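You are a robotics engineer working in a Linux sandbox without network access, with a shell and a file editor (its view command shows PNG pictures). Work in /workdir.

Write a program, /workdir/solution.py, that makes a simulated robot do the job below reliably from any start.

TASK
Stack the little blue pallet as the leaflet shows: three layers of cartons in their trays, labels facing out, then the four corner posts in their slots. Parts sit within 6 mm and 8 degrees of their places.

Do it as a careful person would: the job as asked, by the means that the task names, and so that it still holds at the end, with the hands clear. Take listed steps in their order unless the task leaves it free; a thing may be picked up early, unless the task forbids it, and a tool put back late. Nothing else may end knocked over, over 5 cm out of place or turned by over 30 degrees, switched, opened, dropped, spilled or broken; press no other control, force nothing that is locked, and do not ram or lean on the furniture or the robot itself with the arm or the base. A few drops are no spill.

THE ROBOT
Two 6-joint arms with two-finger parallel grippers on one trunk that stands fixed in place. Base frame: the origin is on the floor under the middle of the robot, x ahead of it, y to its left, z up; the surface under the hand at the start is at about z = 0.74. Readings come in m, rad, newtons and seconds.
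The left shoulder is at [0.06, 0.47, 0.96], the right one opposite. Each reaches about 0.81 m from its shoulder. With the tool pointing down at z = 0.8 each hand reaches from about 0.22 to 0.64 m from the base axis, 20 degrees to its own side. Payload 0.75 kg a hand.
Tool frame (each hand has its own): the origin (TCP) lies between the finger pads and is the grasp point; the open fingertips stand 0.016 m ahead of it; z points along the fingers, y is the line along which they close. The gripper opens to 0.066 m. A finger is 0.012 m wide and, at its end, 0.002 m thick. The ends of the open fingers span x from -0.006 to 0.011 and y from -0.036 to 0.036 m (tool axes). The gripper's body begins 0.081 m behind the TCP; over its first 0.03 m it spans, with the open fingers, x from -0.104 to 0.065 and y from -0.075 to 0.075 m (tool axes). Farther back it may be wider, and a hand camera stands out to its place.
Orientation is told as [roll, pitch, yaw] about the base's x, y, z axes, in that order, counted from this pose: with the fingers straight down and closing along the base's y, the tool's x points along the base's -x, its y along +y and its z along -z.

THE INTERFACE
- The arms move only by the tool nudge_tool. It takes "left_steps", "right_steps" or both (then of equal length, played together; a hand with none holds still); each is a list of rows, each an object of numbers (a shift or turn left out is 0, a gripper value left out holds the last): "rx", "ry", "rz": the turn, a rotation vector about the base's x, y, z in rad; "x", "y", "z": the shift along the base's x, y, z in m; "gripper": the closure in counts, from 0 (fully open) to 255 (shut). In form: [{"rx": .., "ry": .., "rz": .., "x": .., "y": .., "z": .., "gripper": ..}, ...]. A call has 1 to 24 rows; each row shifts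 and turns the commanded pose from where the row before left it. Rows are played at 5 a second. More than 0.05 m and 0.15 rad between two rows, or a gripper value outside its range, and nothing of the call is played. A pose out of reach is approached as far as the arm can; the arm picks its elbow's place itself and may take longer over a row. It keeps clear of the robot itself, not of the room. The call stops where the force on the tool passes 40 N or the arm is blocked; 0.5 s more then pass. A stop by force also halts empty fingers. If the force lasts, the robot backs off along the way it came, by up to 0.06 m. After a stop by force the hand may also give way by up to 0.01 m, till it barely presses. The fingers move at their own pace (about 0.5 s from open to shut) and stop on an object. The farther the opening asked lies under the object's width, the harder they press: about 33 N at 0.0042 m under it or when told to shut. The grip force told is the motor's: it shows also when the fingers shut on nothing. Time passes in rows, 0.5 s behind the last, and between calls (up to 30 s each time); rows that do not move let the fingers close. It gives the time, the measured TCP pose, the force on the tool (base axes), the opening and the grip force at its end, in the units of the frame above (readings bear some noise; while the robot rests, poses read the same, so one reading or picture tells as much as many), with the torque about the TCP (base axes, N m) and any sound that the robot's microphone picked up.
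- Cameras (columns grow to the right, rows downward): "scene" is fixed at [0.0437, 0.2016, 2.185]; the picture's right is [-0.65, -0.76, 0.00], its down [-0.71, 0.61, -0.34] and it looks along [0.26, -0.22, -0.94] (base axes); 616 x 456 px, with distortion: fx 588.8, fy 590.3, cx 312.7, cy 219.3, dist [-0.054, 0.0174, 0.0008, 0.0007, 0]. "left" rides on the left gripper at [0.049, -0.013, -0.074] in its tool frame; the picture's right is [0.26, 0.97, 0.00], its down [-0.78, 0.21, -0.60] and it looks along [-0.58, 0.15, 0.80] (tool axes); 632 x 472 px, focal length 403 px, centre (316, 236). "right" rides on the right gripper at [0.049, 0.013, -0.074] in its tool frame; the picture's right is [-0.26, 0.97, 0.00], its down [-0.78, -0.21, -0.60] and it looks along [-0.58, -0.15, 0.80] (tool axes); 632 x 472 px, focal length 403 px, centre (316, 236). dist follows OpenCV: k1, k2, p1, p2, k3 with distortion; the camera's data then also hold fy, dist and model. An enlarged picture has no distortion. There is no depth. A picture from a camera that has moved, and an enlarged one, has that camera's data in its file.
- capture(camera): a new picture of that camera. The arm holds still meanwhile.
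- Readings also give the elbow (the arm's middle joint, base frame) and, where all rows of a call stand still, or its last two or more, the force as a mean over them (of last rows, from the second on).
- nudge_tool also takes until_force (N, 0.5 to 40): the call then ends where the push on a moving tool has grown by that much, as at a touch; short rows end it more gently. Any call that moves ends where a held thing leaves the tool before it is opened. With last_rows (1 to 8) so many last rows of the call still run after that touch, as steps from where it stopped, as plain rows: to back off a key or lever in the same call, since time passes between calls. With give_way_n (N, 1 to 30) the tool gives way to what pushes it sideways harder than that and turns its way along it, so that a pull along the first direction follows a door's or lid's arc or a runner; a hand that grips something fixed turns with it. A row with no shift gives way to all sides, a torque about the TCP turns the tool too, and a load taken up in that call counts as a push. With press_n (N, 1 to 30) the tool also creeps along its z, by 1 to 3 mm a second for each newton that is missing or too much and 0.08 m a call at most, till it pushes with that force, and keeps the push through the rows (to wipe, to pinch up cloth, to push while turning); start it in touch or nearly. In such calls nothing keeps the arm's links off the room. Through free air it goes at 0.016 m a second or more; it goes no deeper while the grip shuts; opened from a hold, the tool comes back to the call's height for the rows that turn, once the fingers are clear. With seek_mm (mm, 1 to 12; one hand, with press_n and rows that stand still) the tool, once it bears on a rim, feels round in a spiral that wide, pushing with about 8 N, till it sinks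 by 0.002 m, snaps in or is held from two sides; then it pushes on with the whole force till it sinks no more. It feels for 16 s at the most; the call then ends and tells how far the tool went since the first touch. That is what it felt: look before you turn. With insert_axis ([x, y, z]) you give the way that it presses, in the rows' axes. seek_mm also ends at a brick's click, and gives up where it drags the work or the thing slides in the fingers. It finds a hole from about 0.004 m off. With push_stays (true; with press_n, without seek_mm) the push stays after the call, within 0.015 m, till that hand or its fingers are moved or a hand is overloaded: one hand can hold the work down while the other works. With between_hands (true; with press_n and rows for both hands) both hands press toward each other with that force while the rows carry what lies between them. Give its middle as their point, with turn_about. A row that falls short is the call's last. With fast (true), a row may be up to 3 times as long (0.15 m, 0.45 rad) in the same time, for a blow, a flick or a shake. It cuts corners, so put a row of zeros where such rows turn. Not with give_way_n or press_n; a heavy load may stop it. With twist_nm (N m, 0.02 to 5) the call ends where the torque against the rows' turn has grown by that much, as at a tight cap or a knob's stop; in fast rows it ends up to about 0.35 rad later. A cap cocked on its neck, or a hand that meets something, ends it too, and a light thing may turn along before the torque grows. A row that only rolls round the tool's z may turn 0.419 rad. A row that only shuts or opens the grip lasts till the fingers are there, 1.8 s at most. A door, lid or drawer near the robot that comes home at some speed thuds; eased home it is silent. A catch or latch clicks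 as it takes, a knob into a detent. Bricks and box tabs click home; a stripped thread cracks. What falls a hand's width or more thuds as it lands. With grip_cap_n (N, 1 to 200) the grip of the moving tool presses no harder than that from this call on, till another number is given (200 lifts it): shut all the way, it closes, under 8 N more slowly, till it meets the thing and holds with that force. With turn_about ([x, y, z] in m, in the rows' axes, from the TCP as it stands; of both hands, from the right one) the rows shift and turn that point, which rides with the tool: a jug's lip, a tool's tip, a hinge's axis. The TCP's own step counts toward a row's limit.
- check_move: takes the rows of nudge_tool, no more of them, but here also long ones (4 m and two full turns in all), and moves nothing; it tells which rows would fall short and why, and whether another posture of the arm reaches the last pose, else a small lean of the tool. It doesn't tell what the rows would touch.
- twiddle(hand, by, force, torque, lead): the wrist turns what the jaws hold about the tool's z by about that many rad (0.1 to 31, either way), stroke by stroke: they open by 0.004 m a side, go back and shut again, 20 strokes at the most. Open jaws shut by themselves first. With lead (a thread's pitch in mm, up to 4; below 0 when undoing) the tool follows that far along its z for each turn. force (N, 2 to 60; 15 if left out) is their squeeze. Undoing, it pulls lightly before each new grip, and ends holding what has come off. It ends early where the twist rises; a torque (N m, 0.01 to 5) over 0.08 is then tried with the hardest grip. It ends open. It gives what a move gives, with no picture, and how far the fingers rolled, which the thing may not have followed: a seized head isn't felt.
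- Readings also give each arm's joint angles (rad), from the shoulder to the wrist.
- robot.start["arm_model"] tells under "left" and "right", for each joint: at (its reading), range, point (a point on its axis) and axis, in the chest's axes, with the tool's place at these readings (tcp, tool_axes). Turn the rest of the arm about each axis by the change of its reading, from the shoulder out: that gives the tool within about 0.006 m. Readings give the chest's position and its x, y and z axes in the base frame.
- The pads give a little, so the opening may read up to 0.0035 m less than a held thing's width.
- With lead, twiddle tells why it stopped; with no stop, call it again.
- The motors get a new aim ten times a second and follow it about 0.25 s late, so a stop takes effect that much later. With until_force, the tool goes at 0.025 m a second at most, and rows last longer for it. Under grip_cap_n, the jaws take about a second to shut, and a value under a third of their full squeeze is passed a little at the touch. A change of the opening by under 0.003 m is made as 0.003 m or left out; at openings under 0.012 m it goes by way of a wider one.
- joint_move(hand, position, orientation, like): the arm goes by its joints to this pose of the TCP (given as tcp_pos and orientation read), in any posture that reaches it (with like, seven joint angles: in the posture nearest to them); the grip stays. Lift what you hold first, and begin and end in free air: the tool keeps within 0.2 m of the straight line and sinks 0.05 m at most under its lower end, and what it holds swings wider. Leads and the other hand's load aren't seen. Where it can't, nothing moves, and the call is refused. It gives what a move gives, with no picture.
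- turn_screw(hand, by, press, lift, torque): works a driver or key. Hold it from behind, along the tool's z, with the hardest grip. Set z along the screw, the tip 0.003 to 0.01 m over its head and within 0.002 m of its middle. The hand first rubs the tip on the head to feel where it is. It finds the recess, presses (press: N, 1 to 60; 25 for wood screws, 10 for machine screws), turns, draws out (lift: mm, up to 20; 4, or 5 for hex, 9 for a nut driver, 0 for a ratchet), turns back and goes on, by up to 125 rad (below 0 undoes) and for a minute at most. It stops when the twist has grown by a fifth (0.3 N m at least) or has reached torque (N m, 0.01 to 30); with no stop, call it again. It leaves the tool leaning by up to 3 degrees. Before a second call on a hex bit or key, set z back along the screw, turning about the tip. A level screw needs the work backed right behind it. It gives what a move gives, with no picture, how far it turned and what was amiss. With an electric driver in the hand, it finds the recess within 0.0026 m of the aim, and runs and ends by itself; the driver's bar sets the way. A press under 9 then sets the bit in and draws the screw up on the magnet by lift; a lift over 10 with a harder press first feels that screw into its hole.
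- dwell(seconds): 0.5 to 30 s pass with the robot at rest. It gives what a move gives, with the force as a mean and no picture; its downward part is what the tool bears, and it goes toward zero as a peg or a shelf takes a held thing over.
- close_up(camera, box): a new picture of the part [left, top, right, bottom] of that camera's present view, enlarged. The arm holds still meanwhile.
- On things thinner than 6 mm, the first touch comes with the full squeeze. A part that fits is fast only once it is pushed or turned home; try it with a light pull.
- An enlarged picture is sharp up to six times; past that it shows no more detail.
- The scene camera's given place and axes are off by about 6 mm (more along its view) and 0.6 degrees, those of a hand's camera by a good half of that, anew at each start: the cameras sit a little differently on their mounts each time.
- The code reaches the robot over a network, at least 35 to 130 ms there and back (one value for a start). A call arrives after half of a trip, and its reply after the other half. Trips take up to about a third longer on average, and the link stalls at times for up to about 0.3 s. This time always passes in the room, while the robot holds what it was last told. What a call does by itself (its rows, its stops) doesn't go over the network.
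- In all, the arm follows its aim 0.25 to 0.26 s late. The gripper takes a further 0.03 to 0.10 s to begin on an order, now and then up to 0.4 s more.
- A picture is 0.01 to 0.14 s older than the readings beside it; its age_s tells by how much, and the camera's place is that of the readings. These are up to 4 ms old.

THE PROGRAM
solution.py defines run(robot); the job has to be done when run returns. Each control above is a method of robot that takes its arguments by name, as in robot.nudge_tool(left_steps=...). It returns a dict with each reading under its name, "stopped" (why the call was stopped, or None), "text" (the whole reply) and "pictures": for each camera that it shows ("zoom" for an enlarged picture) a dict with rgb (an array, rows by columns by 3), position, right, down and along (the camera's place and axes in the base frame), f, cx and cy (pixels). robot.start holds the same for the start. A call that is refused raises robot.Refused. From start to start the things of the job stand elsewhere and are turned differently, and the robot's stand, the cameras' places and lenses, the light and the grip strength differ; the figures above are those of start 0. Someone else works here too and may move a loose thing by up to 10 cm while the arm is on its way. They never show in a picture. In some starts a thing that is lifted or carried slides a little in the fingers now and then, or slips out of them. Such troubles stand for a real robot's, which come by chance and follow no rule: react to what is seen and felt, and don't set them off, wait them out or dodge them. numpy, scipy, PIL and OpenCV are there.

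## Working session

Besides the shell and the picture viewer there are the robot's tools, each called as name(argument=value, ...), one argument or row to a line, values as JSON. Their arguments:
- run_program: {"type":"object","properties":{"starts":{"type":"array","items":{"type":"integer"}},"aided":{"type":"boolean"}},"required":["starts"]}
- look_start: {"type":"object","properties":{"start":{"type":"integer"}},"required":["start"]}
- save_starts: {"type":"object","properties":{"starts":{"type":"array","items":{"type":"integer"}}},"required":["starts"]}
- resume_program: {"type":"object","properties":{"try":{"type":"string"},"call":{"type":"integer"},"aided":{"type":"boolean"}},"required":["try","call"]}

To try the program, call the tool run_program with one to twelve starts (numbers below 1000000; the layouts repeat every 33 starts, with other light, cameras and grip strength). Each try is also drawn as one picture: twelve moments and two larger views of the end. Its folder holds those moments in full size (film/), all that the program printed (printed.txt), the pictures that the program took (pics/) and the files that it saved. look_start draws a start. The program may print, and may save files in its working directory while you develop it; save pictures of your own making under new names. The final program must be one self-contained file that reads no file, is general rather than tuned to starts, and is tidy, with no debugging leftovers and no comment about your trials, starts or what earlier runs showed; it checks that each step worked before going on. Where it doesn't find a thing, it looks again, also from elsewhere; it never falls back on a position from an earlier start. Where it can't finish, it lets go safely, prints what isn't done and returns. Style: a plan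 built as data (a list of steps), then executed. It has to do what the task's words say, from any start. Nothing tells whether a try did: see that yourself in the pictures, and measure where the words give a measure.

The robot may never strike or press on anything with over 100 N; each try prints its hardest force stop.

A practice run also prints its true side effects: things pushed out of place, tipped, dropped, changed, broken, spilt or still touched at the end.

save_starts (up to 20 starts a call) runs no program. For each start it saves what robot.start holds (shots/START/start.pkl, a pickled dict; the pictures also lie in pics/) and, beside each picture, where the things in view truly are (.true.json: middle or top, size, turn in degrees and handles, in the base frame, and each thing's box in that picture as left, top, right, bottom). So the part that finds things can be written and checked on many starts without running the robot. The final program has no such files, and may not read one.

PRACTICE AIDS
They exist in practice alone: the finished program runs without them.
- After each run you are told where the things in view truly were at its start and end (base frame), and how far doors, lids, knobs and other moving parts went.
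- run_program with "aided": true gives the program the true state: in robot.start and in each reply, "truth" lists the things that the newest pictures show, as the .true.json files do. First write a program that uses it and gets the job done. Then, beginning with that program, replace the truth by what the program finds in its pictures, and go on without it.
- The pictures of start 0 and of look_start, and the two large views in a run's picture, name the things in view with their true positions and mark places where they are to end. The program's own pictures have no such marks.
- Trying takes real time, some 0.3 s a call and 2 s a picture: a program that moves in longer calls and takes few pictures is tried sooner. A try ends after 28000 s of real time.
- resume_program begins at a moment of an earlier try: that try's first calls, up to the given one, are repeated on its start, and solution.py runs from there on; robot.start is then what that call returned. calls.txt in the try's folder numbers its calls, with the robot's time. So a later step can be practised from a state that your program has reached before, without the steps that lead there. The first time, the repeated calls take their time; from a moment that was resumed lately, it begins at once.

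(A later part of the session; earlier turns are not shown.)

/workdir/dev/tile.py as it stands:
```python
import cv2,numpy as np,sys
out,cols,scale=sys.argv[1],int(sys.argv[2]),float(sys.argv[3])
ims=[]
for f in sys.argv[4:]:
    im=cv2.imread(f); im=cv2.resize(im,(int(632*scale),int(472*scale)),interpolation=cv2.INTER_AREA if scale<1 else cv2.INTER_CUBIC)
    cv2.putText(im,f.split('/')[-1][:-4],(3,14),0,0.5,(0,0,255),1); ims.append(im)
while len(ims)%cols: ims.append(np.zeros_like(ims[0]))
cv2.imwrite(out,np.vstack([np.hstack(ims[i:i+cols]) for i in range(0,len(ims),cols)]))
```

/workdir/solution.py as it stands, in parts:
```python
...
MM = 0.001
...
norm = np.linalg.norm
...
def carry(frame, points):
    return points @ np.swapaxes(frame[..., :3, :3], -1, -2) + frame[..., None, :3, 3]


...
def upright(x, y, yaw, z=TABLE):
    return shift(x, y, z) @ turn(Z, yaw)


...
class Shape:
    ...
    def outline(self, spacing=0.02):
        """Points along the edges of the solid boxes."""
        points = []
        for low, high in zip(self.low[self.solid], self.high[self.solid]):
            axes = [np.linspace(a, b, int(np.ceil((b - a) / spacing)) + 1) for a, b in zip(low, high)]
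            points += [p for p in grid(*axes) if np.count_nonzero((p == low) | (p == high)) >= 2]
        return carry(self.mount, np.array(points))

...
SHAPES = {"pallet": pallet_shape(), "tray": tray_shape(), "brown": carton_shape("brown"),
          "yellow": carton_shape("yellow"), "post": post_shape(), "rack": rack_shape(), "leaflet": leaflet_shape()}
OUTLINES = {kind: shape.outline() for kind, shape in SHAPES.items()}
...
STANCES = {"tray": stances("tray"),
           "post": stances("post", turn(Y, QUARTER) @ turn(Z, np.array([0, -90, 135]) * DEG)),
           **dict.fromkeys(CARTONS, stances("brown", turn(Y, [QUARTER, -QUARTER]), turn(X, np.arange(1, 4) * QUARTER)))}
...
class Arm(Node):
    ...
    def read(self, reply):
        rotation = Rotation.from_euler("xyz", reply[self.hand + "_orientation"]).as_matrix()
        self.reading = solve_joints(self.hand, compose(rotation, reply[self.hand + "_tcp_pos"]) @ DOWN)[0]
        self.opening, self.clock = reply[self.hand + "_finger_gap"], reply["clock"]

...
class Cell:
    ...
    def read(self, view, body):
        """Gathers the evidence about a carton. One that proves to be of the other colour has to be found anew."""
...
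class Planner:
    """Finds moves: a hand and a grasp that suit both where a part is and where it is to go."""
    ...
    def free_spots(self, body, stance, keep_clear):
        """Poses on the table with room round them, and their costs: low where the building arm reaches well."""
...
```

```bash
cd /workdir; sed -n '1113,1322p' solution.py
```

```text
class Cell:
    """The arms, the cameras and the parts, with the means to look at them and travel among them."""

    def __init__(self, robot):
        self.robot, self.belief = robot, Belief()
        self.arms = {hand: Arm(self.belief, robot, hand) for hand in HANDS}
        self.scene_picture, self.mat_tint = robot.start["pictures"]["scene"], None
        self.overhead = Node(self.belief, None, camera_pose(self.scene_picture), doubt(7, 14, 0.7, 0.7))
        self.bodies = [Body(self.belief, kind, None, shift(), ANYWHERE)
                       for kind, count in INVENTORY.items() for _ in range(count)]
        for body in self.bodies:
            body.lost = True
        self.pallet, self.leaflet, self.rack = self.bodies[:3]
        self.bodies += [Body(self.belief, "post", self.rack, post_seat(corner, 41, RACK_FLOOR), doubt(1.2, 0.5, 1, 4))
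                        for corner in range(4)]

    def present(self, without=()):
        return [body for body in self.bodies if body not in without and not any(b.lost for b in body.column())]

    def missing(self):
        return [body for body in self.bodies if body.lost]

    def astray(self):
        """What has fallen or has turned up in a new place, from the top down."""
        loose = [body for body in self.present() if body.kind in STANCES and body.parent is None]
        return sorted((body for body in loose if body.strayed or body.stance()), key=lambda body: -body.centre()[Z])

    def load(self):
        """What is on the pallet, from the top down."""
        load = [body for body in self.present([self.pallet]) if self.pallet in body.column()]
        return sorted(load, key=lambda body: -body.pose()[Z, 3])

    def bears(self, body):
        return any(other.parent is body for other in self.bodies)

    def top_layer(self):
        """The uppermost tray and its cartons."""
        trays = [body for body in self.load() if body.kind == "tray"][:1]
        return trays + [body for body in self.load() if body.parent in trays]

    def buried(self, body):
        """Whether a body lies under a tray, where it moves only with the pallet."""
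        return body.kind != "post" and body in self.load() and body not in self.top_layer()

    def lose(self, body):
        """Gives up the place of a body and, unless it is the pallet or the rack, of what rests on it."""
        for other in self.bodies:
            if other.parent is body and body.kind in STANCES:
                self.lose(other)
        body.attach(None, flattened(body.pose()), ANYWHERE)
        body.lost, body.strayed, body.colour, body.label = True, True, 0.0, 0.0

    def scene(self, without=()):
        return [(body.shape, body.pose()) for body in self.present(without)]

    def obstacles(self, without=(), extra=()):
        """What the arms must keep clear of. What is lost from sight may still be where it last was."""
        bodies = [body for body in self.bodies if body not in without and not body.in_hand()]
        return Obstacles([(body.shape, body.pose()) for body in bodies] + list(extra))

    # Seeing

    def match(self, view, body, guess=None, max_reach=60):
        spread = self.belief.spread(view.camera, body) + np.diag(doubt(0.2, 0.2, 0.15, 0.15) ** 2)
        return view.match(body.shape, body.pose(), spread, self.scene([body]), guess, max_reach)

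    def accept(self, view, body, match):
        seen = inverse(view.camera.pose()) @ match.pose
        if match.surprise > 30:
            surprise = np.abs(twist_of(inverse(body.pose()) @ match.pose))
            body.loosen(surprise * (1 if body.stance() else [1, 1, 0.3, 0.3, 0.3, 1]), shift())
        temper = inverse(np.eye(6) + match.information @ np.diag(doubt(0.12, 0.15, 0.12, 0.08) ** 2))
        self.belief.update(view.camera, body, seen, temper @ match.information, temper @ match.pull)
        body.lost, body.misses = False, 0

    def vacancy(self, view, body, pose):
        return view.vacancy(body.shape, pose, self.scene([body]))

    def measure(self, view, body, guess=None, max_reach=60, least_share=0.55, least_length=0.04, least_support=0.2):
        """Corrects the estimate by one body; False if it is plainly not there, None if that can't be told."""
        match = self.match(view, body, guess, max_reach)
        if match is None or match.surprise > 12 and self.buried(body):
            return None
        if self.vacancy(view, body, match.pose) > 0.15:
            return False
        if match.share > least_share and match.length > least_length and match.support > least_support:
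            self.accept(view, body, match)
            return True
        return False if match.length > 0.1 and match.share < 0.45 else None

    def guesses(self, view, kind, area, ignored=(), least=0.68):
        """Rough poses of things of a kind on the table that no known body accounts for."""
        scene = self.scene(ignored)
        others, half = Obstacles(scene, furniture=False), SHAPES[kind].probes[0][2]
        top = np.vstack([half, half * [-1, -1, 1]])
        bare = kind == "rack" and sum(body.parent is self.rack for body in self.bodies) < 4
        return [guess for guess in view.detect(kind, area, least, bare)
                if others.clearance(carry(guess, grid((0,), (0,), (0.003,)))) > 0.012
                and view.in_sight(carry(guess, top), scene).mean() > 0.3]

    def reconsider(self, view, body, **demands):
        """Tries whether a body has been pushed a little. The estimate changes only if the picture bears it out."""
        covariance = self.belief.covariance.copy()
        for depth, part in enumerate(body.column()):
            if part is body or not self.buried(part):
                part.loosen(DISTURBED * 0.6 ** depth)
        if self.measure(view, body, max_reach=90, **demands):
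            return True
        self.belief.covariance = covariance
        return False

    def confirm(self, view, body):
        """Measures a body that matters now, allowing for a poorly known camera or a small push."""
        if self.measure(view, body, max_reach=90):
            return True
        if body.parent is None and body.shape.probes and not body.stance():
            guesses = self.guesses(view, body.kind, around(body, 0.07), [body], 0.5)
            if guesses and self.measure(view, body, body.nearest_twin(guesses[0])):
                return True
        return self.reconsider(view, body, least_share=0.7 if body.kind == "post" else 0.55)

    def review(self, view):
        """Measures what shows of the pallet and its load, allowing for a push; returns the parts found."""
        found = []
        for body in filter(view.frames, [self.pallet, *self.load()]):
            outcome = self.measure(view, body, max_reach=50)
            if outcome is False and (body is self.pallet or not self.bears(body) and not self.buried(body)):
                outcome = self.reconsider(view, body, least_share=0.72, least_length=0.1)
            found += [body] * bool(outcome)
        return found

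    def remeasure(self, view, done=()):
        """Measures everything else that the picture shows, and reads the labels in it."""
        eye, measured = view.camera.pose()[:3, 3], list(done)
        for body in sorted(self.present(done), key=lambda b: (b is not self.pallet, norm(b.centre() - eye))):
            if view.frames(body) and not body.in_hand():
                outcome = self.measure(view, body, max_reach=16)
                measured += [body] * bool(outcome)
                if outcome is False and body.parent is None:
                    body.misses += body.kind in ("tray", *CARTONS)
                    if body.misses > 1 or self.vacancy(view, body, body.pose()) > 0.25:
                        self.lose(body)
        for body in measured:
            self.read(view, body)

    def read(self, view, body):
        """Gathers the evidence about a carton. One that proves to be of the other colour has to be found anew."""
        if body.kind in CARTONS:
            label, upside = view.label_evidence(body.pose(), self.scene())
            body.label, body.upside = body.label + label, body.upside + upside
            body.colour += view.colour_evidence(body.kind, body.pose(), self.scene())
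            if body.upside <= -SURE and body.parent is None:
                body.turn_over()
            if body.colour <= -SURE / 2 and body.parent is None:
                self.lose(body)

    def study(self, view, done=()):
        self.remeasure(view, done)
        self.discover(view)

    def discover(self, view):
        """Looks for whatever is lost."""
        for kind in INVENTORY:
            lost = [body for body in self.missing() if body.kind == kind]
            least = 0.5 if kind == "pallet" and self.bears(self.pallet) else 0.68
            for guess in self.guesses(view, kind, MAT, least=least) if lost else []:
                body = min(lost, key=lambda b: apart(b.pose(), guess), default=None)
                if body is not None and self.adopt(view, body, guess):
                    lost.remove(body)

    def adopt(self, view, body, guess):
        """Tries a rough pose for a lost body and keeps it if the edges agree."""
        last, best = body.pose(), None
        quarters = (0, 1) if body is self.pallet and not self.bears(body) else (0,)
        guesses = [body.nearest_twin(guess) @ turn(Z, k * QUARTER) for k in quarters]
        body.lost = False
        for guess in guesses:
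            body.attach(None, guess, ANYWHERE)
            match = self.match(view, body, guess, 90)
            if match and match.support > 0.2 and match.length > 0.04 and match.share > (best.share if best else 0.62):
                best = match
        body.attach(None, last if best is None else flattened(best.pose), ANYWHERE)
        if best is None:
            body.lost = True
        else:
            self.accept(view, body, best)
            self.read(view, body)
        return not body.lost

    def overhead_view(self, area):
        whole = View(self.scene_picture, self.overhead)
        pixels = whole.project(grid(*area, (TABLE, TABLE + 0.1)))[0]
        box = np.r_[np.clip(pixels.min(0), 0, whole.size - 40), np.clip(pixels.max(0), 40, whole.size)]
        reply = self.robot.close_up(camera="scene", box=box.astype(int).tolist())
        view = View(reply["pictures"]["zoom"], self.overhead)
        for arm in self.arms.values():
            centres, radii = arm.balls(arm.joints(), arm.opening)
            view.hide_balls(centres, radii + 0.018)
        self.mat_tint = view.mat_tint() if self.mat_tint is None else self.mat_tint
        view.classify(self.mat_tint)
        return view

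    def look(self, arm, body=None):
        """Takes a picture with a hand's camera; tells whether a body is where it was thought to be."""
        view = arm.photograph()
        found = body is not None and self.confirm(view, body)
        self.study(view, [body] * found)
        return found and not body.lost

    # Travelling
```

```bash
cd /workdir; sed -n '1626,1812p;2260,2400p' solution.py
```

```text
class Planner:
    """Finds moves: a hand and a grasp that suit both where a part is and where it is to go."""

    def __init__(self, cell):
        self.cell, self.builder, self.farthest = cell, cell.arms["right"], 0.5
        self.way, self.failures, self.cleared, self.stuck, self.overlooked = [], [], [], [], []

    def costs(self, arm, body, pose, grasps, extra=(), slack=0.0):
        """How awkward each grasp is with the body at a pose: infinite if out of reach or obstructed."""
        tools = pose @ np.array([grasp.tool for grasp in grasps])
        lifted = shift(z=HANDLING[body.kind].hover * np.array([[0], [0.3], [1]])) @ tools
        joints, reached = arm.solve(np.concatenate([lifted, [tools @ STAND_OFF]]), REACH + slack)
        costs = np.full(len(grasps), np.inf)
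        obstacles = self.cell.obstacles([body, *self.overlooked], extra)
        for opening in {grasp.opening for grasp in grasps}:
            chosen = np.nonzero(reached.all(0) & [grasp.opening == opening for grasp in grasps])[0]
            if len(chosen):
                centres, radii = arm.balls(joints[:, chosen], opening)
                room = obstacles.clearance(centres, radii + 0.006 * (radii > 0), 0.02).min(0)
                stretch = np.clip(1 - joints[:, chosen, 2].min(0) / 0.8, 0, 1)
                awkward = 2 * np.exp(-np.maximum(room, 0) / 0.004) + 2 * stretch
                costs[chosen] = np.where(room > 1.5 * MM - slack / 2, awkward, np.inf)
        for failure in self.failures:
            costs += 1.5 * (norm((tools - failure)[:, :3] * [0.05, 0.05, 0.05, 1], axis=(1, 2)) < 0.014)
        return costs

    @contextlib.contextmanager
    def trying(self, move):
        """If a move meets a setback, others are preferred to it from then on."""
        tools = [move.body.pose() @ move.grasp.tool, move.target @ move.grasp.square]
        try:
            yield
        except Setback:
            self.failures += tools
            raise

    def allows(self, arm, body, pose, grasp, slack=0.005):
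        """Whether a grasp that was chosen before is still just about possible."""
        return np.isfinite(self.costs(arm, body, pose, [grasp], slack=slack)[0])

    def pick_ups(self, arm, body, rough):
        """The grasps by which an arm can take a body where it is, with their costs, best first."""
        grasps = HANDLING[body.kind].grasps if rough else fine_grasps(body)
        costs = self.costs(arm, body, body.pose(), grasps) + [grasp.cost for grasp in grasps]
        return [(costs[k], grasps[k]) for k in np.argsort(costs) if np.isfinite(costs[k])]

    def direct(self, body, targets):
        """The building arm's best move straight to one of some equivalent poses on the pallet, or None."""
        pick_ups, moves = self.pick_ups(self.builder, body, False), []
        haul, slack = 12 * apart(body.pose(), self.cell.pallet.pose()), self.slack_needed(body, targets)
        for target in targets if pick_ups and not body.stance() else []:
            costs = self.costs(self.builder, body, target, [grasp for _, grasp in pick_ups], slack=slack)
            costs += [cost + haul + tray_risk(body, target, grasp) for cost, grasp in pick_ups]
            moves.append(Move(costs.min(), self.builder, body, pick_ups[costs.argmin()][1], target))
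        return cheapest(moves)

    def reserved(self):
        """What the pallet will sweep on its way to the working place, and the stack that will stand there."""
        return [(SHAPES["pallet"], pose) for pose in self.way] + [(TOWER, (self.way or [self.cell.pallet.pose()])[-1])]

    def free_spots(self, body, stance, keep_clear):
        """Poses on the table with room round them, and their costs: low where the building arm reaches well."""
        yaws = np.arange(0, 360, 30) * DEG
        spots = upright(*grid(np.arange(0.305, 0.68, 0.025), np.arange(-0.58, 0.56, 0.025), yaws).T)
        outline = carry(stance, OUTLINES[body.kind])
        points = carry(spots, outline[outline[:, Z] < MM] + [0, 0, 0.01])
        scene = self.cell.scene([body, *self.overlooked]) + self.reserved() + list(keep_clear)
        wanted = 0.1 if body.kind == "post" else 0.04
        room = Obstacles(scene, furniture=False).clearance(points, limit=wanted)
        beyond = np.abs(apart(spots, SHOULDERS[self.builder.hand]) - 0.43) - 0.12
        cost = 25 * np.maximum(beyond, 0) + 2 * apart(spots, body.pose()) + 40 * (wanted - room)
        cost += 12 * np.maximum(AWAY_FROM_EDGE - spots[:, X, 3], 0)
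        usable = (room > 0.018) & (points[..., X].min(1) > MAT[X][0] + 0.008) & (apart(spots, body.pose()) > 0.02)
        return spots[usable] @ stance, cost[usable]

    def stop_over(self, body, targets=(), keep_clear=()):
        """The best move to a free spot, in the best stance that can be had, or None. With targets, the spot must
        be a better start for them."""
        if body.in_hand():
            options, ranks = {body.parent: [(0, present_grasp(body))]}, STANCES[body.kind]
        else:
            options = {arm: self.pick_ups(arm, body, True) for arm in self.cell.arms.values()}
            ranks = STANCES[body.kind][:body.stance() + 1]
        return first(cheapest(move for stance in rank for arm, pick_ups in options.items()
                              for move in self.moves_to(arm, body, pick_ups, stance, targets, keep_clear, breadth))
                     for rank in ranks for breadth in (1, 8))

    def moves_to(self, arm, body, pick_ups, stance, targets, keep_clear, breadth):
        """Some good moves of one arm that leave a body on the table in a stance, from a search of some breadth."""
        pick_ups = [(cost, grasp) for cost, grasp in pick_ups if suits(grasp, stance)][:6 * breadth]
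        if not pick_ups:
            return
        squares = [grasp._replace(tool=grasp.square) for _, grasp in pick_ups]
        spots, costs = self.free_spots(body, stance, keep_clear)
        outlook, found = self.outlook(body, targets, stance_of(body.kind, raised(stance, TABLE))[0]), 0
        limit = max(10, outlook(body.pose()) - 0.5) if targets else np.inf
        reached = in_reach(arm, body, spots, squares)
        if limit == 10:
            fine = fine_grasps(body)
            arriving = list(itertools.compress(fine, np.isfinite(self.arrivals(body, targets, fine))))
            reached[reached] = in_reach(self.builder, body, spots[reached], arriving)
        for k in [k for k in np.argsort(costs) if reached[k]][:150 * breadth]:
            there = self.costs(arm, body, spots[k], squares) + [cost for cost, _ in pick_ups]
            onward = outlook(spots[k]) if np.isfinite(there.min()) else np.inf
            if onward < limit:
                grasp = pick_ups[there.argmin()][1]
                total = there.min() + costs[k] + onward + tray_risk(body, spots[k], grasp)
                yield Move(total, arm, body, grasp, spots[k])
                found += 1 if onward < 10 else 0.15
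            if found >= 6:
                break

    def slack_needed(self, body, targets):
        """The builder may stretch a little farther for targets that it cannot reach otherwise."""
        easy = any(np.isfinite(self.costs(self.builder, body, target, fine_grasps(body))).any() for target in targets)
        return 0.0 if easy else 0.006

    def arrivals(self, body, targets, grasps):
        """How awkward each grasp is for the builder at the best of some targets, if there are any."""
        slack = self.slack_needed(body, targets)
        return np.min([self.costs(self.builder, body, target, grasps, slack=slack) for target in targets] or [0], 0)

    def righting(self, body):
        """The best move that brings a fallen body nearer to standing upright or at least into the open, or None.
        Either end of a post may be its top."""
        def rank(move):
            return (np.inf,) if move is None else (stance_of(body.kind, move.target)[0], move.cost)

        move = self.stop_over(body)
        if body.kind == "post":
            body.turn_over()
            move = min(move, other := self.stop_over(body), key=rank)
            if move is not other:
                body.turn_over()
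        if rank(move)[0] < body.stance():
            return move
        self.cleared += [body] * (move is not None)
        return move if self.cleared.count(body) < 3 else None

    def outlook(self, body, targets, rank):
        """A function that tells how hard it is to take a body on from a spot, where its stance has some rank:
        under 10 if the builder can do it, 20 if no arm can. Without targets the stack may have grown by then."""
        grasps = [grasp for grasp in HANDLING[body.kind].grasps if grasp.tool is grasp.square and (
            any(suits(grasp, stance) for stance in STANCES[body.kind][rank - 1]) if rank else not grasp.rough)]
        own, tower = np.array([grasp.cost for grasp in grasps]), [] if targets else self.reserved()[-1:]
        arrival = own + self.arrivals(body, targets, grasps)

        def onward(spot):
            alone = (self.costs(self.builder, body, spot, grasps, tower, -0.005) + arrival).min()
            if np.isfinite(alone):
                return min(alone, 9)
            helped = (self.costs(self.cell.arms["left"], body, spot, grasps, tower, -0.005) + own).min()
            return 10 + min(helped, 9) if np.isfinite(helped) else 20

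        return onward

    def within_grasp(self, body):
        return any(self.pick_ups(arm, body, True) for arm in self.cell.arms.values())

    def meeting_place(self, body, targets):
        """Where a body would be left on its way to some targets if no other loose part were about, or None."""
        self.overlooked = [other for other in self.cell.present() if other.parent is None and other.kind in HANDLING]
        try:
            move = self.stop_over(body, targets)
        finally:
            self.overlooked = []
        return None if move is None else move.target

    def make_room(self, body, targets):
        """The best move that clears a place to hand a body over, or else the hand's way to it; or None."""
        lanes = [lane(body.pose(), [self.cell.nearer_arm(body).hand], (0.08, 0, 0.16))]
        meeting = self.meeting_place(body, targets) if self.within_grasp(body) and not body.stance() else None
        if meeting is not None:
            lanes.insert(0, lane(meeting, HANDS, (0, 0.06)))
        move = first(self.clearing(body, places) for places in lanes)
        self.cleared += [move.body] if move else []
        return move

    def clearing(self, body, places):
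        """The best move that takes another part away from some places, the first of which matters most; or None."""
        stay = [other for other in self.cell.load()
                if not body.stance() or self.cell.bears(other) or self.cell.buried(other)]
        near = {other: apart(other.pose(), places[0]) for other in self.cell.present([body, *stay])
                if other.kind in HANDLING and apart(other.pose(), places[0]) < 0.17}
        order = sorted(near, key=lambda other: (self.cleared.count(other), near[other] - 0.5 * other.centre()[Z]))
        return first(self.stop_over(other, keep_clear=[(TOWER, pose) for pose in places]) for other in order)

        self.calibrated, self.placings = [], {id(slot): 0 for slot in slots}

    def take_stock(self):
        cell = self.cell
        cell.survey_from_above()
        for arm in 2 * list(cell.arms.values()):
            if arm not in self.calibrated:
                self.calibrated += [arm] * cell.calibrate(arm)
            if arm not in self.calibrated:
                cell.sweep()
        cell.sweep()
        if cell.pallet.lost or len(self.calibrated) < len(cell.arms):
            raise Setback("the pallet is not to be seen")

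    def account_for_all(self):
        self.cell.glance()
        if any(not body.searches for body in self.cell.missing()):
            self.cell.search()
        if self.cell.pallet.lost:
            self.cell.pallet.searches = 0
            raise Setback("the pallet is not to be seen")

    def set_aside(self, moves):
        move = first_move(moves)
        if isinstance(move, Stroke):
            return self.handler.drag(move)
        with self.planner.trying(move):
            self.handler.pick(move.arm, move.body, move.grasp)
            self.handler.set_down(move.arm, move.target)

    def fetch_pallet(self):
        cell, planner = self.cell, self.planner
        self.account_for_all()
        planner.choose_way()
        for _ in range(10):
            blockers = planner.blockers(planner.way)
            if not blockers:
                break
            move = first(map(planner.stop_over, blockers))
            planner.stuck += blockers * (move is None)
            self.set_aside(itertools.chain([move], map(planner.draw_in, blockers)))
            self.account_for_all()
        if planner.blockers(planner.way) != []:
            raise Setback("the pallet's way is not clear")
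        for goal in (planner.way[len(planner.way) // 2 - 1], planner.way[-1]):
            for _ in range(4):
                if apart(cell.pallet.pose(), goal) > 0.014:
                    self.handler.drag(first_move([planner.stroke(cell.pallet, goal)]))
        if apart(cell.pallet.pose(), planner.way[-1]) > 0.025:
            raise Setback("the pallet does not come")
        planner.way = []
        corners = [cell.pallet.pose() @ slot.pose for slot in self.slots if slot.kind == "post"]
        if planner.farthest > CLOSE_BY and any(planner.slack_needed(cell.bodies[-1], [corner]) for corner in corners):
            planner.farthest = CLOSE_BY
            raise Setback("a corner of the pallet is hard to reach")

    def occupant(self, slot):
        near = [body for body in self.cell.load() if body.kind == slot.kind and misfit(body, slot)[0] < 0.025]
        return near[0] if near else None

    def holds(self, slot, leeway=1.0):
        return slot is None or self.occupant(slot) is not None and fits(self.occupant(slot), slot, leeway)

    def in_the_way(self, slot):
        """What has to come off the pallet before a slot can be worked on, in that order."""
        load, seated = self.cell.load(), [self.occupant(other) for other in self.slots]
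        posts = [body for body in load if body.kind == "post"]
        above = [body for body in load if "post" not in (body.kind, slot.kind) and body is not self.occupant(slot)
                 and body.seat()[Z, 3] > slot.pose[Z, 3] + 1.5 * MM]
        lifts_tray = "tray" in [slot.kind] + [body.kind for body in above]
        return posts * lifts_tray + [body for body in load if body in above or body not in seated]

    def fill(self, slot):
        """Gets a part of the right kind into a slot, by way of the table if no single move does it."""
        cell, planner = self.cell, self.planner
        for _ in range(20):
            if self.holds(slot, min(self.placings[id(slot)] / 8, 1)) or not self.holds(slot.under):
                return
            self.account_for_all()
            move = first(map(self.tidying, cell.astray()))
            if move or self.in_the_way(slot):
                self.set_aside([move or planner.stop_over(self.in_the_way(slot)[0])])
                continue
            loose = [body for body in cell.present(cell.load()) if body.kind == slot.kind]
            loose.sort(key=lambda body: apart(body.pose(), cell.pallet.pose()))
            choice = [self.occupant(slot)] if self.occupant(slot) else loose
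            targets = {body: [cell.pallet.pose() @ pose for pose in poses_for(body, slot)] for body in choice}
            move = cheapest(planner.direct(body, targets[body]) for body in choice)
            if not choice:
                if all(body.searches >= SEARCHES for body in cell.missing()):
                    raise GiveUp(f"no {slot.kind} is to be found")
                cell.search()
                raise Setback(f"no {slot.kind} is to be found")
            if move is None:
                self.bring_nearer(choice, targets)
            elif not move.body.is_read():
                if not cell.read_label(move.body) and not move.body.lost:
                    self.set_aside([planner.stop_over(move.body)])
            else:
                self.place(move, slot)
        raise Setback(f"no {slot.kind} stays in its place")

    def tidying(self, body):
        """The best move that rights a part or takes it from where the stack would come to block it, or None."""
        planner, read = self.planner, self.cell.read_label(body)
        if body.lost:
            return None
        body.strayed = False
        if body.stance():
            return planner.righting(body) or planner.draw_in(body)
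        if read and planner.outlook(body, (), 0)(body.pose()) < 20:
            return None
        return planner.stop_over(body) or planner.draw_in(body)

    def bring_nearer(self, choice, targets):
        """Carries one of some parts to a better place, or else draws it nearer, or else clears the way to it."""
        planner = self.planner
        carrying = (planner.stop_over(body, targets[body]) for body in choice if not body.stance())
        clearing = (planner.make_room(body, targets[body]) for body in choice)
        self.set_aside(itertools.chain(carrying, map(planner.draw_in, choice), clearing))

    def place(self, move, slot):
        cell, handler = self.cell, self.handler
        seat = inverse(cell.pallet.pose()) @ move.target
        support = cell.pallet if slot.under is None else self.occupant(slot.under)
        put = {"tray": handler.stack_tray, "post": handler.insert_post}.get(slot.kind, handler.stack_carton)
        with self.planner.trying(move):
            handler.pick(move.arm, move.body, move.grasp)
            put(move.arm, support, seat)
        self.placings[id(slot)] += 1
        cell.survey_stack(move.arm)

    def recover(self):
        """Gets the hands empty and up after a setback, finds what has dropped, and checks the stack."""
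        cell = self.cell
        for arm in cell.arms.values():
            dropped = arm.held if arm.held is not None and not grips(arm) else None
            if dropped:
                cell.lose(dropped)
                dropped.upside, arm.held = 0.0, None
            if arm.held is None and arm.opening < 0.055:
```

```bash
cd /workdir; grep -n "OUTLINES" solution.py; grep -n -A12 "^def outline\|^OUTLINES" solution.py | head -50; cat > tmp/x6.py <<'E'
import sys,types,numpy as np,importlib.util
spec=importlib.util.spec_from_file_location('s',sys.argv[1]); s=importlib.util.module_from_spec(spec); spec.loader.exec_module(s)
o=s.OUTLINES['tray']; print(np.round(o[o[:,2]<s.MM]*1000).tolist())
carton=s.upright(np.array([0.471]),np.array([0.148]),np.array([28*s.DEG]))[0]
tray=types.SimpleNamespace(kind='tray',pose=lambda:s.upright(np.array([0.736]),np.array([0.367]),np.array([0.3]))[0])
p=types.SimpleNamespace(cell=types.SimpleNamespace(scene=lambda w:[(s.SHAPES[list(s.CARTONS)[0]],carton)]),overlooked=[],reserved=lambda:[],builder=types.SimpleNamespace(hand='right'))
spots,cost=s.Planner.free_spots(p,tray,s.STANCES['tray'][0][0],())
d=np.linalg.norm(spots[:,:2,3]-[0.471,0.148],axis=1)
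print(len(spots),'spots; over the carton:',np.round(spots[d<0.06][:,:2,3],3).tolist())
E
python tmp/x6.py solution.py
for r in $(ls runs | cut -d_ -f1 | sort -u | tail -14); do n=$(ls -d runs/${r}_* | wc -l); a=$(stat -c %Y runs/${r}_*/solution.py | sort -n | head -1); b=$(stat -c %Y runs/${r}_*/film.png | sort -n | tail -1); echo $r n=$n real=$((b-a)) $(date -d @$b +%H:%M) robot: $(for d in runs/${r}_*; do tail -1 $d/calls.txt | awk '{printf "%d ",$2}'; done); done
```

```text
325:OUTLINES = {kind: shape.outline() for kind, shape in SHAPES.items()}
332:    return [[raised(frame, -carry(frame, OUTLINES[kind])[:, Z].min()) for frame in rank]
347:            gaps = carry(flat - pose, OUTLINES[kind])[:, Z]
598:        pixels, depth = self.project(carry(body.pose(), OUTLINES[body.kind]))
855:    hub = OUTLINES[kind].mean(0)
863:    points = RANDOM.permutation(np.vstack([OUTLINES[kind] - hub, 0.6 * (OUTLINES[kind] - hub)]))[:150]
881:    squares = OUTLINES[kind].var(0)
888:    shape, hub, fits = SHAPES[kind], shift(*OUTLINES[kind].mean(0)), [(0, None)]
976:        return None if self.held is None else carry(self.held.local, OUTLINES[self.held.kind])
1453:            return found, carry(found[0], OUTLINES[kind]).mean(0) if found else body.centre()
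1465:                body.loosen(0.4 * vagueness(kind), shift(*OUTLINES[kind].mean(0)))
1690:        outline = carry(stance, OUTLINES[body.kind])
1816:        outlines = (carry(body.pose(), OUTLINES[body.kind]) * [1, 1, 0] + [0, 0, TABLE + 0.01] for body in bodies)
1833:            radius, front = apart(goal, shoulder), carry(goal, OUTLINES["pallet"])[:, X].min()
325:OUTLINES = {kind: shape.outline() for kind, shape in SHAPES.items()}
326-CARTONS = ("brown", "yellow")
327-INVENTORY = {"pallet": 1, "leaflet": 1, "rack": 1, "tray": 3, "yellow": 4, "brown": 8}
328-
329-
330-def stances(kind, *ranks):
331-    """The ways of resting on the table, given as turns and grouped by how many moves it takes to stand upright."""
332-    return [[raised(frame, -carry(frame, OUTLINES[kind])[:, Z].min()) for frame in rank]
333-            for rank in [[shift()], *ranks]]
334-
335-
336-STANCES = {"tray": stances("tray"),
337-           "post": stances("post", turn(Y, QUARTER) @ turn(Z, np.array([0, -90, 135]) * DEG)),
[[-70.0, -70.0, 0.0], [-70.0, -53.0, 0.0], [-70.0, -35.0, 0.0], [-70.0, -18.0, 0.0], [-70.0, 0.0, 0.0], [-70.0, 18.0, 0.0], [-70.0, 35.0, 0.0], [-70.0, 53.0, 0.0], [-70.0, 70.0, 0.0], [-53.0, -70.0, 0.0], [-53.0, 70.0, 0.0], [-35.0, -70.0, 0.0], [-35.0, 70.0, 0.0], [-18.0, -70.0, 0.0], [-18.0, 70.0, 0.0], [0.0, -70.0, 0.0], [0.0, 70.0, 0.0], [18.0, -70.0, 0.0], [18.0, 70.0, 0.0], [35.0, -70.0, 0.0], [35.0, 70.0, 0.0], [53.0, -70.0, 0.0], [53.0, 70.0, 0.0], [70.0, -70.0, 0.0], [70.0, -53.0, 0.0], [70.0, -35.0, 0.0], [70.0, -18.0, 0.0], [70.0, 0.0, 0.0], [70.0, 18.0, 0.0], [70.0, 35.0, 0.0], [70.0, 53.0, 0.0], [70.0, 70.0, 0.0], [-70.0, -70.0, 0.0], [-70.0, -68.0, 0.0], [-53.0, -70.0, 0.0], [-53.0, -68.0, 0.0], [-35.0, -70.0, 0.0], [-35.0, -68.0, 0.0], [-18.0, -70.0, 0.0], [-18.0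, -68.0, 0.0], [0.0, -70.0, 0.0], [0.0, -68.0, 0.0], [18.0, -70.0, 0.0], [18.0, -68.0, 0.0], [35.0, -70.0, 0.0], [35.0, -68.0, 0.0], [53.0, -70.0, 0.0], [53.0, -68.0, 0.0], [70.0, -70.0, 0.0], [70.0, -68.0, 0.0], [-70.0, -70.0, 0.0], [-70.0, -53.0, 0.0], [-70.0, -35.0, 0.0], [-70.0, -18.0, 0.0], [-70.0, 0.0, 0.0], [-70.0, 18.0, 0.0], [-70.0, 35.0, 0.0], [-70.0, 53.0, 0.0], [-70.0, 70.0, 0.0], [-68.0, -70.0, 0.0], [-68.0, -53.0, 0.0], [-68.0, -35.0, 0.0], [-68.0, -18.0, 0.0], [-68.0, 0.0, 0.0], [-68.0, 18.0, 0.0], [-68.0, 35.0, 0.0], [-68.0, 53.0, 0.0], [-68.0, 70.0, 0.0], [-70.0, 68.0, 0.0], [-70.0, 70.0, 0.0], [-53.0, 68.0, 0.0], [-53.0, 70.0, 0.0], [-35.0, 68.0, 0.0], [-35.0, 70.0, 0.0], [-18.0, 68.0, 0.0], [-18.0, 70.0, 0.0], [0.0, 68.0, 0.0], [0.0, 70.0, 0.0], [18.0, 68.0, 0.0], [18.0, 70.0, 0.0], [35.0, 68.0, 0.0], [35.0, 70.0, 0.0], [53.0, 68.0, 0.0], [53.0, 70.0, 0.0], [70.0, 68.0, 0.0], [70.0, 70.0, 0.0], [68.0, -70.0, 0.0], [68.0, -53.0, 0.0], [68.0, -35.0, 0.0], [68.0, -18.0, 0.0], [68.0, 0.0, 0.0], [68.0, 18.0, 0.0], [68.0, 35.0, 0.0], [68.0, 53.0, 0.0], [68.0, 70.0, 0.0], [70.0, -70.0, 0.0], [70.0, -53.0, 0.0], [70.0, -35.0, 0.0], [70.0, -18.0, 0.0], [70.0, 0.0, 0.0], [70.0, 18.0, 0.0], [70.0, 35.0, 0.0], [70.0, 53.0, 0.0], [70.0, 70.0, 0.0]]
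6264 spots; over the carton: [[0.455, 0.17], [0.455, 0.17], [0.455, 0.17], [0.455, 0.17], [0.48, 0.145], [0.48, 0.145], [0.48, 0.145], [0.48, 0.145], [0.48, 0.145], [0.48, 0.145], [0.48, 0.145], [0.48, 0.145]]
023 n=1 real=-1798160244 00:00 robot: 737
024 n=12 real=-1798161130 00:00 robot: 901 1204 1611 762 1131 469 1593 1354 490 1523 845 1293
025 n=12 real=-1798164785 00:00 robot: 1380 1370 1437 1434 1779 1435 1359 1703 1111 2425 1368 1367
026 n=12 real=-1798168981 00:00 robot: 1103 2481 2027 1829 1286 1284 1301 1283 1244 1373 1325 1789
027 n=12 real=-1798172666 00:00 robot: 71 72 85 77 70 79 78 73 66 75 86 78
028 n=6 real=-1798172912 00:00 robot: 421 422 842 116 1048 513
029 n=12 real=-1798174317 00:00 robot: 1276 1435 1982 1510 1361 2623 2834 1541 1514 2528 1706 2769
030 n=12 real=-1798178650 00:00 robot: 1760 1251 1372 1607 1281 1576 1611 1355 1368 1182 1397 1488
031 n=2 real=-1798180889 00:00 robot: 162 155
032 n=12 real=-1798181938 00:00 robot: 1384 1400 1095 1230 1650 2225 1780 1169 1343 1371 1351 1240
033 n=12 real=-1798186396 00:00 robot: 1456 1472 2404 1273 1148 1345 1506 1200 1108 1210 133 1487
034 n=12 real=-1798189910 00:00 robot: 1398 901 1071 1399 1508 1320 1253 1255 1394 1270 1307 1289
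035 n=12 real=-1798192052 00:00 robot: 1233 1302 1216 1271 1497 1401 1262 1210 1304 1217 1148 1860
036 n=12 real=-1798194676 00:00 robot: 1414 2165 1325 1257 1104 1376 1183 1587 1240 1219 1158 1288
```

```bash
cd /workdir; cp solution.py tmp/final_v13.py; rm -rf tmp/src_v13; cp -r src tmp/src_v13
python - <<'E'
p='src/07_planner.py'; t=open(p).read()
old="""        points = carry(spots, outline[outline[:, Z] < MM] + [0, 0, 0.01])
"""
new="""        rim = outline[outline[:, Z] < MM] + [0, 0, 0.01]
        points = carry(spots, np.vstack([rim, (rim + 2 * rim.mean(0)) / 3]))
"""
assert t.count(old)==1; open(p,'w').write(t.replace(old,new))
E
python dev/build.py final; python tmp/lint.py; diff tmp/final_v13.py solution.py; cp solution.py tmp/final_v14.py
cat > tmp/x7.py <<'E'
import types,time,numpy as np,importlib.util
def load(f):
    spec=importlib.util.spec_from_file_location('s',f); s=importlib.util.module_from_spec(spec); spec.loader.exec_module(s); return s
A,B=load('tmp/final_v13.py'),load('tmp/final_v14.py'); rng=np.random.default_rng(1)
up=lambda s,x,y,a:s.upright(np.array([x]),np.array([y]),np.array([a]))[0]
for kind in A.STANCES:
  for rank in A.STANCES[kind]:
    for stance in rank[:2]:
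      removed=inside=0; worst=0; T=[0,0]
      for trial in range(3):
        things=[('brown',0.471,0.148,0.49)]+[(k,rng.uniform(.3,.7),rng.uniform(-.55,.55),rng.uniform(0,6)) for k in ['brown']*4+['post','tray']]
        res=[]
        for i,s in enumerate((A,B)):
            body=types.SimpleNamespace(kind=kind,pose=lambda:up(s,.736,.367,.3))
            p=types.SimpleNamespace(cell=types.SimpleNamespace(scene=lambda w:[(s.SHAPES[k],up(s,x,y,a)) for k,x,y,a in things]),overlooked=[],reserved=lambda:[],builder=types.SimpleNamespace(hand='right'))
            t=time.process_time(); spots,cost=s.Planner.free_spots(p,body,stance,()); T[i]+=time.process_time()-t
            res.append({tuple(np.round(sp.ravel(),5)):c for sp,c in zip(spots,cost)})
        assert set(res[1])<=set(res[0])
        removed+=len(res[0])-len(res[1]); worst=max(worst,max(abs(res[0][k]-c) for k,c in res[1].items()))
        inside+=sum(any(np.hypot(k[3]-x,k[7]-y)<0.05 for _,x,y,_ in things) for k in res[1]) if kind=='tray' else 0
      print(kind,'removed',removed,'still over a thing',inside,'cost change',round(worst,3),'time',np.round(np.array(T)/3,2))
E
timeout 200 python tmp/x7.py; python tmp/x6.py solution.py | tail -1; sed -n 1,25p dev/simq.py; nproc
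```

```text
2467 lines
once: []
undefined: set()
1691c1691,1692
<         points = carry(spots, outline[outline[:, Z] < MM] + [0, 0, 0.01])
---
>         rim = outline[outline[:, Z] < MM] + [0, 0, 0.01]
>         points = carry(spots, np.vstack([rim, (rim + 2 * rim.mean(0)) / 3]))
tray removed 136 still over a thing 0 cost change 0 time [0.11 0.24]
post removed 0 still over a thing 0 cost change 0 time [0.02 0.02]
post removed 0 still over a thing 0 cost change 0 time [0.03 0.06]
post removed 0 still over a thing 0 cost change 0 time [0.02 0.04]
brown removed 0 still over a thing 0 cost change 0 time [0.01 0.02]
brown removed 0 still over a thing 0 cost change 0 time [0.01 0.01]
brown removed 0 still over a thing 0 cost change 0 time [0.01 0.01]
brown removed 0 still over a thing 0 cost change 0 time [0.01 0.02]
brown removed 0 still over a thing 0 cost change 0 time [0.01 0.02]
yellow removed 0 still over a thing 0 cost change 0 time [0.01 0.02]
yellow removed 0 still over a thing 0 cost change 0 time [0.01 0.01]
yellow removed 0 still over a thing 0 cost change 0 time [0.01 0.01]
yellow removed 0 still over a thing 0 cost change 0 time [0.01 0.02]
yellow removed 0 still over a thing 0 cost change 0 time [0.01 0.02]
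6252 spots; over the carton: []
# perturbed layouts with sloppy handling
exec(open('/workdir/dev/simn.py').read().rsplit('if __name__',1)[0])
def free(cell,b,p,m=.004):
    pts=carry(p,OUTLINES[b.kind])
    return Obstacles(cell.scene([b]),furniture=False).clearance(pts)>m and pts[:,0].min()>.255 and pts[:,1].min()>-.68 and pts[:,1].max()<.64 and pts[:,0].max()<.85
class Sloppy(Ideal):
    def pick(s,arm,b,g):
        r=s.rng
        if b.parent is None and b.kind!='post' and r.random()<.06:
            for _ in range(30):
                a=r.uniform(0,7); p=shift(*r.uniform(.03,.1)*np.array([np.cos(a),np.sin(a)]))@b.local@turn(Z,r.normal(0,.5))
                if free(s.cell,b,p):
                    b.local=p; b.strayed=True; OUT.append('M'+name(b)); raise Setback('moved')
        Ideal.pick(s,arm,b,g)
    def set_down(s,arm,spot):
        r=s.rng; Ideal.set_down(s,arm,shift(*r.normal(0,.003,2)+[0,-.003])@spot@turn(Z,r.normal(0,2)*DEG)); OUT[-1]+='(%.2f,%.2f)'%tuple(spot[:2,3])
    def drag(s,st):
        r=s.rng; Ideal.drag(s,st); L=norm((st.tools[-1]-st.tools[0])[:3,3])
        for _ in range(10):
            p=shift(*r.normal(0,.035*L,2))@st.body.local@turn(Z,r.normal(0,60*L)*DEG)
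            if free(s.cell,st.body,p,.001): st.body.local=p; break
def simulate3(s,seed):
    t0=time.time(); OUT.clear(); plan=make_plan(); job=Job(Stub(s),[p.slot for p in plan if p.slot]); cell=true_cell(s,job.cell); rng=np.random.default_rng(seed+7777)
    job.handler=Sloppy(cell,job.planner); job.handler.rng=rng; job.account_for_all=lambda:0; cell.survey_stack=lambda a:0; job.recover=lambda:OUT.append('s' if cell.load() else 'S%.2f'%job.planner.farthest); cell.read_label=lambda b:True
    for a in cell.arms.values():
2
```

```bash
cd /workdir; (timeout 400 python dev/simq.py "[(12,1),(12,2),(6,3),(31,4),(18,5),(13,6),(24,7),(0,8)]" 2>&1 | cut -c1-110); cmp solution.py tmp/final_v14.py && python -c "
import ast;t=open('solution.py').read();ast.parse(t);import solution;print('imports, run:',callable(solution.run),'open(' in t)"
```

```text
12 1 n 35 t13
12 2 n 32 t13 S0.50
6 3 n 36 t14 DRAG-r-yellow8(142mm,side1.0,tilt50)
31 4 n 34 t14 S0.50
18 5 n 34 t14
13 6 n 34 t12
24 7 n 28 t11
0 8 n 29 t11 DRAG-r-yellow6(142mm,side1.0,tilt35)
imports, run: True False
```

```bash
cd /workdir; sed -n '26,50p' dev/simq.py | cut -c1-330; for s in 4486 4494; do P=runs/036_start$s/pics; [ $s = 4486 ] && F="$P/144_zoom.png $P/176_zoom.png $P/181_zoom.png" || G="$P/692_zoom.png $P/725_zoom.png $P/729_zoom.png"; done; python dev/tile.py tmp/rec.png 3 0.85 $F $G
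```

```text
        a.reading=PARKED; a.parent.local=a.parent.local@displace(rng.standard_normal(6)*doubt(4,1,.35,.05))
    jitter(seed*2)(cell)
    try:
        for p in plan[1:-1]: carry_out(job,p)
    except (Setback,GiveUp) as e:
        OUT.append(f'STUCK {p.name}: {e}'); pickle.dump(snapshot(cell),open(f'/workdir/tmp/stuck_{s}_{seed}.pkl','wb'))
    n=sum(o[0] in '~rlD>' for o in OUT)
    print(s,seed,'n',n,'t%.0f'%(time.time()-t0),*(OUT if n>42 or 'STUCK' in OUT[-1] or len(sys.argv)>2 else [o for o in OUT if o[0] in 'DS']),flush=True)
    return job
if __name__=='__main__':
    for s,seed in eval(sys.argv[1]): simulate3(s,seed)
```

View /workdir/tmp/rec.png

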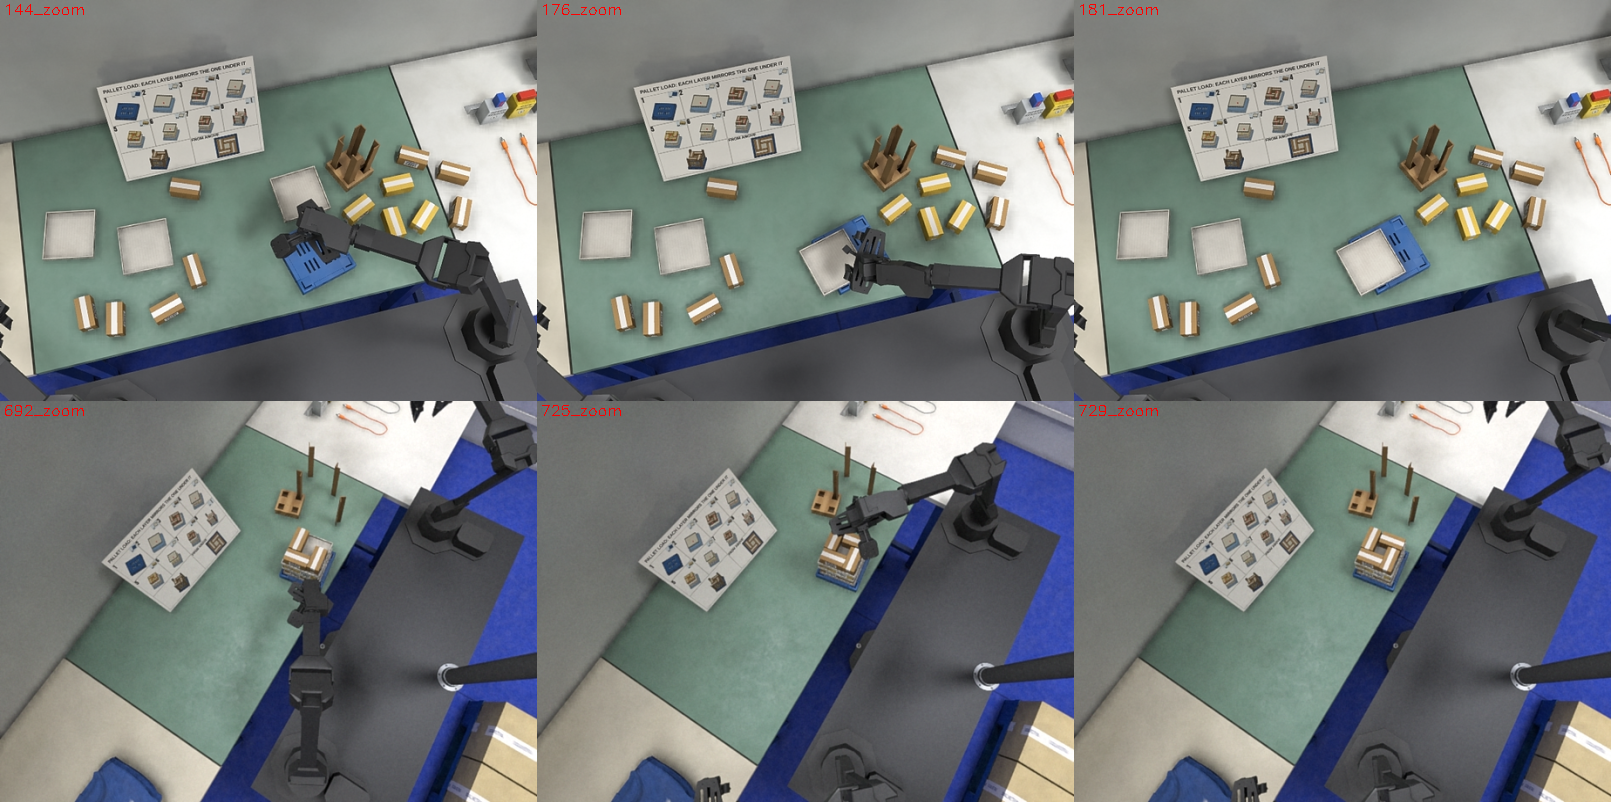

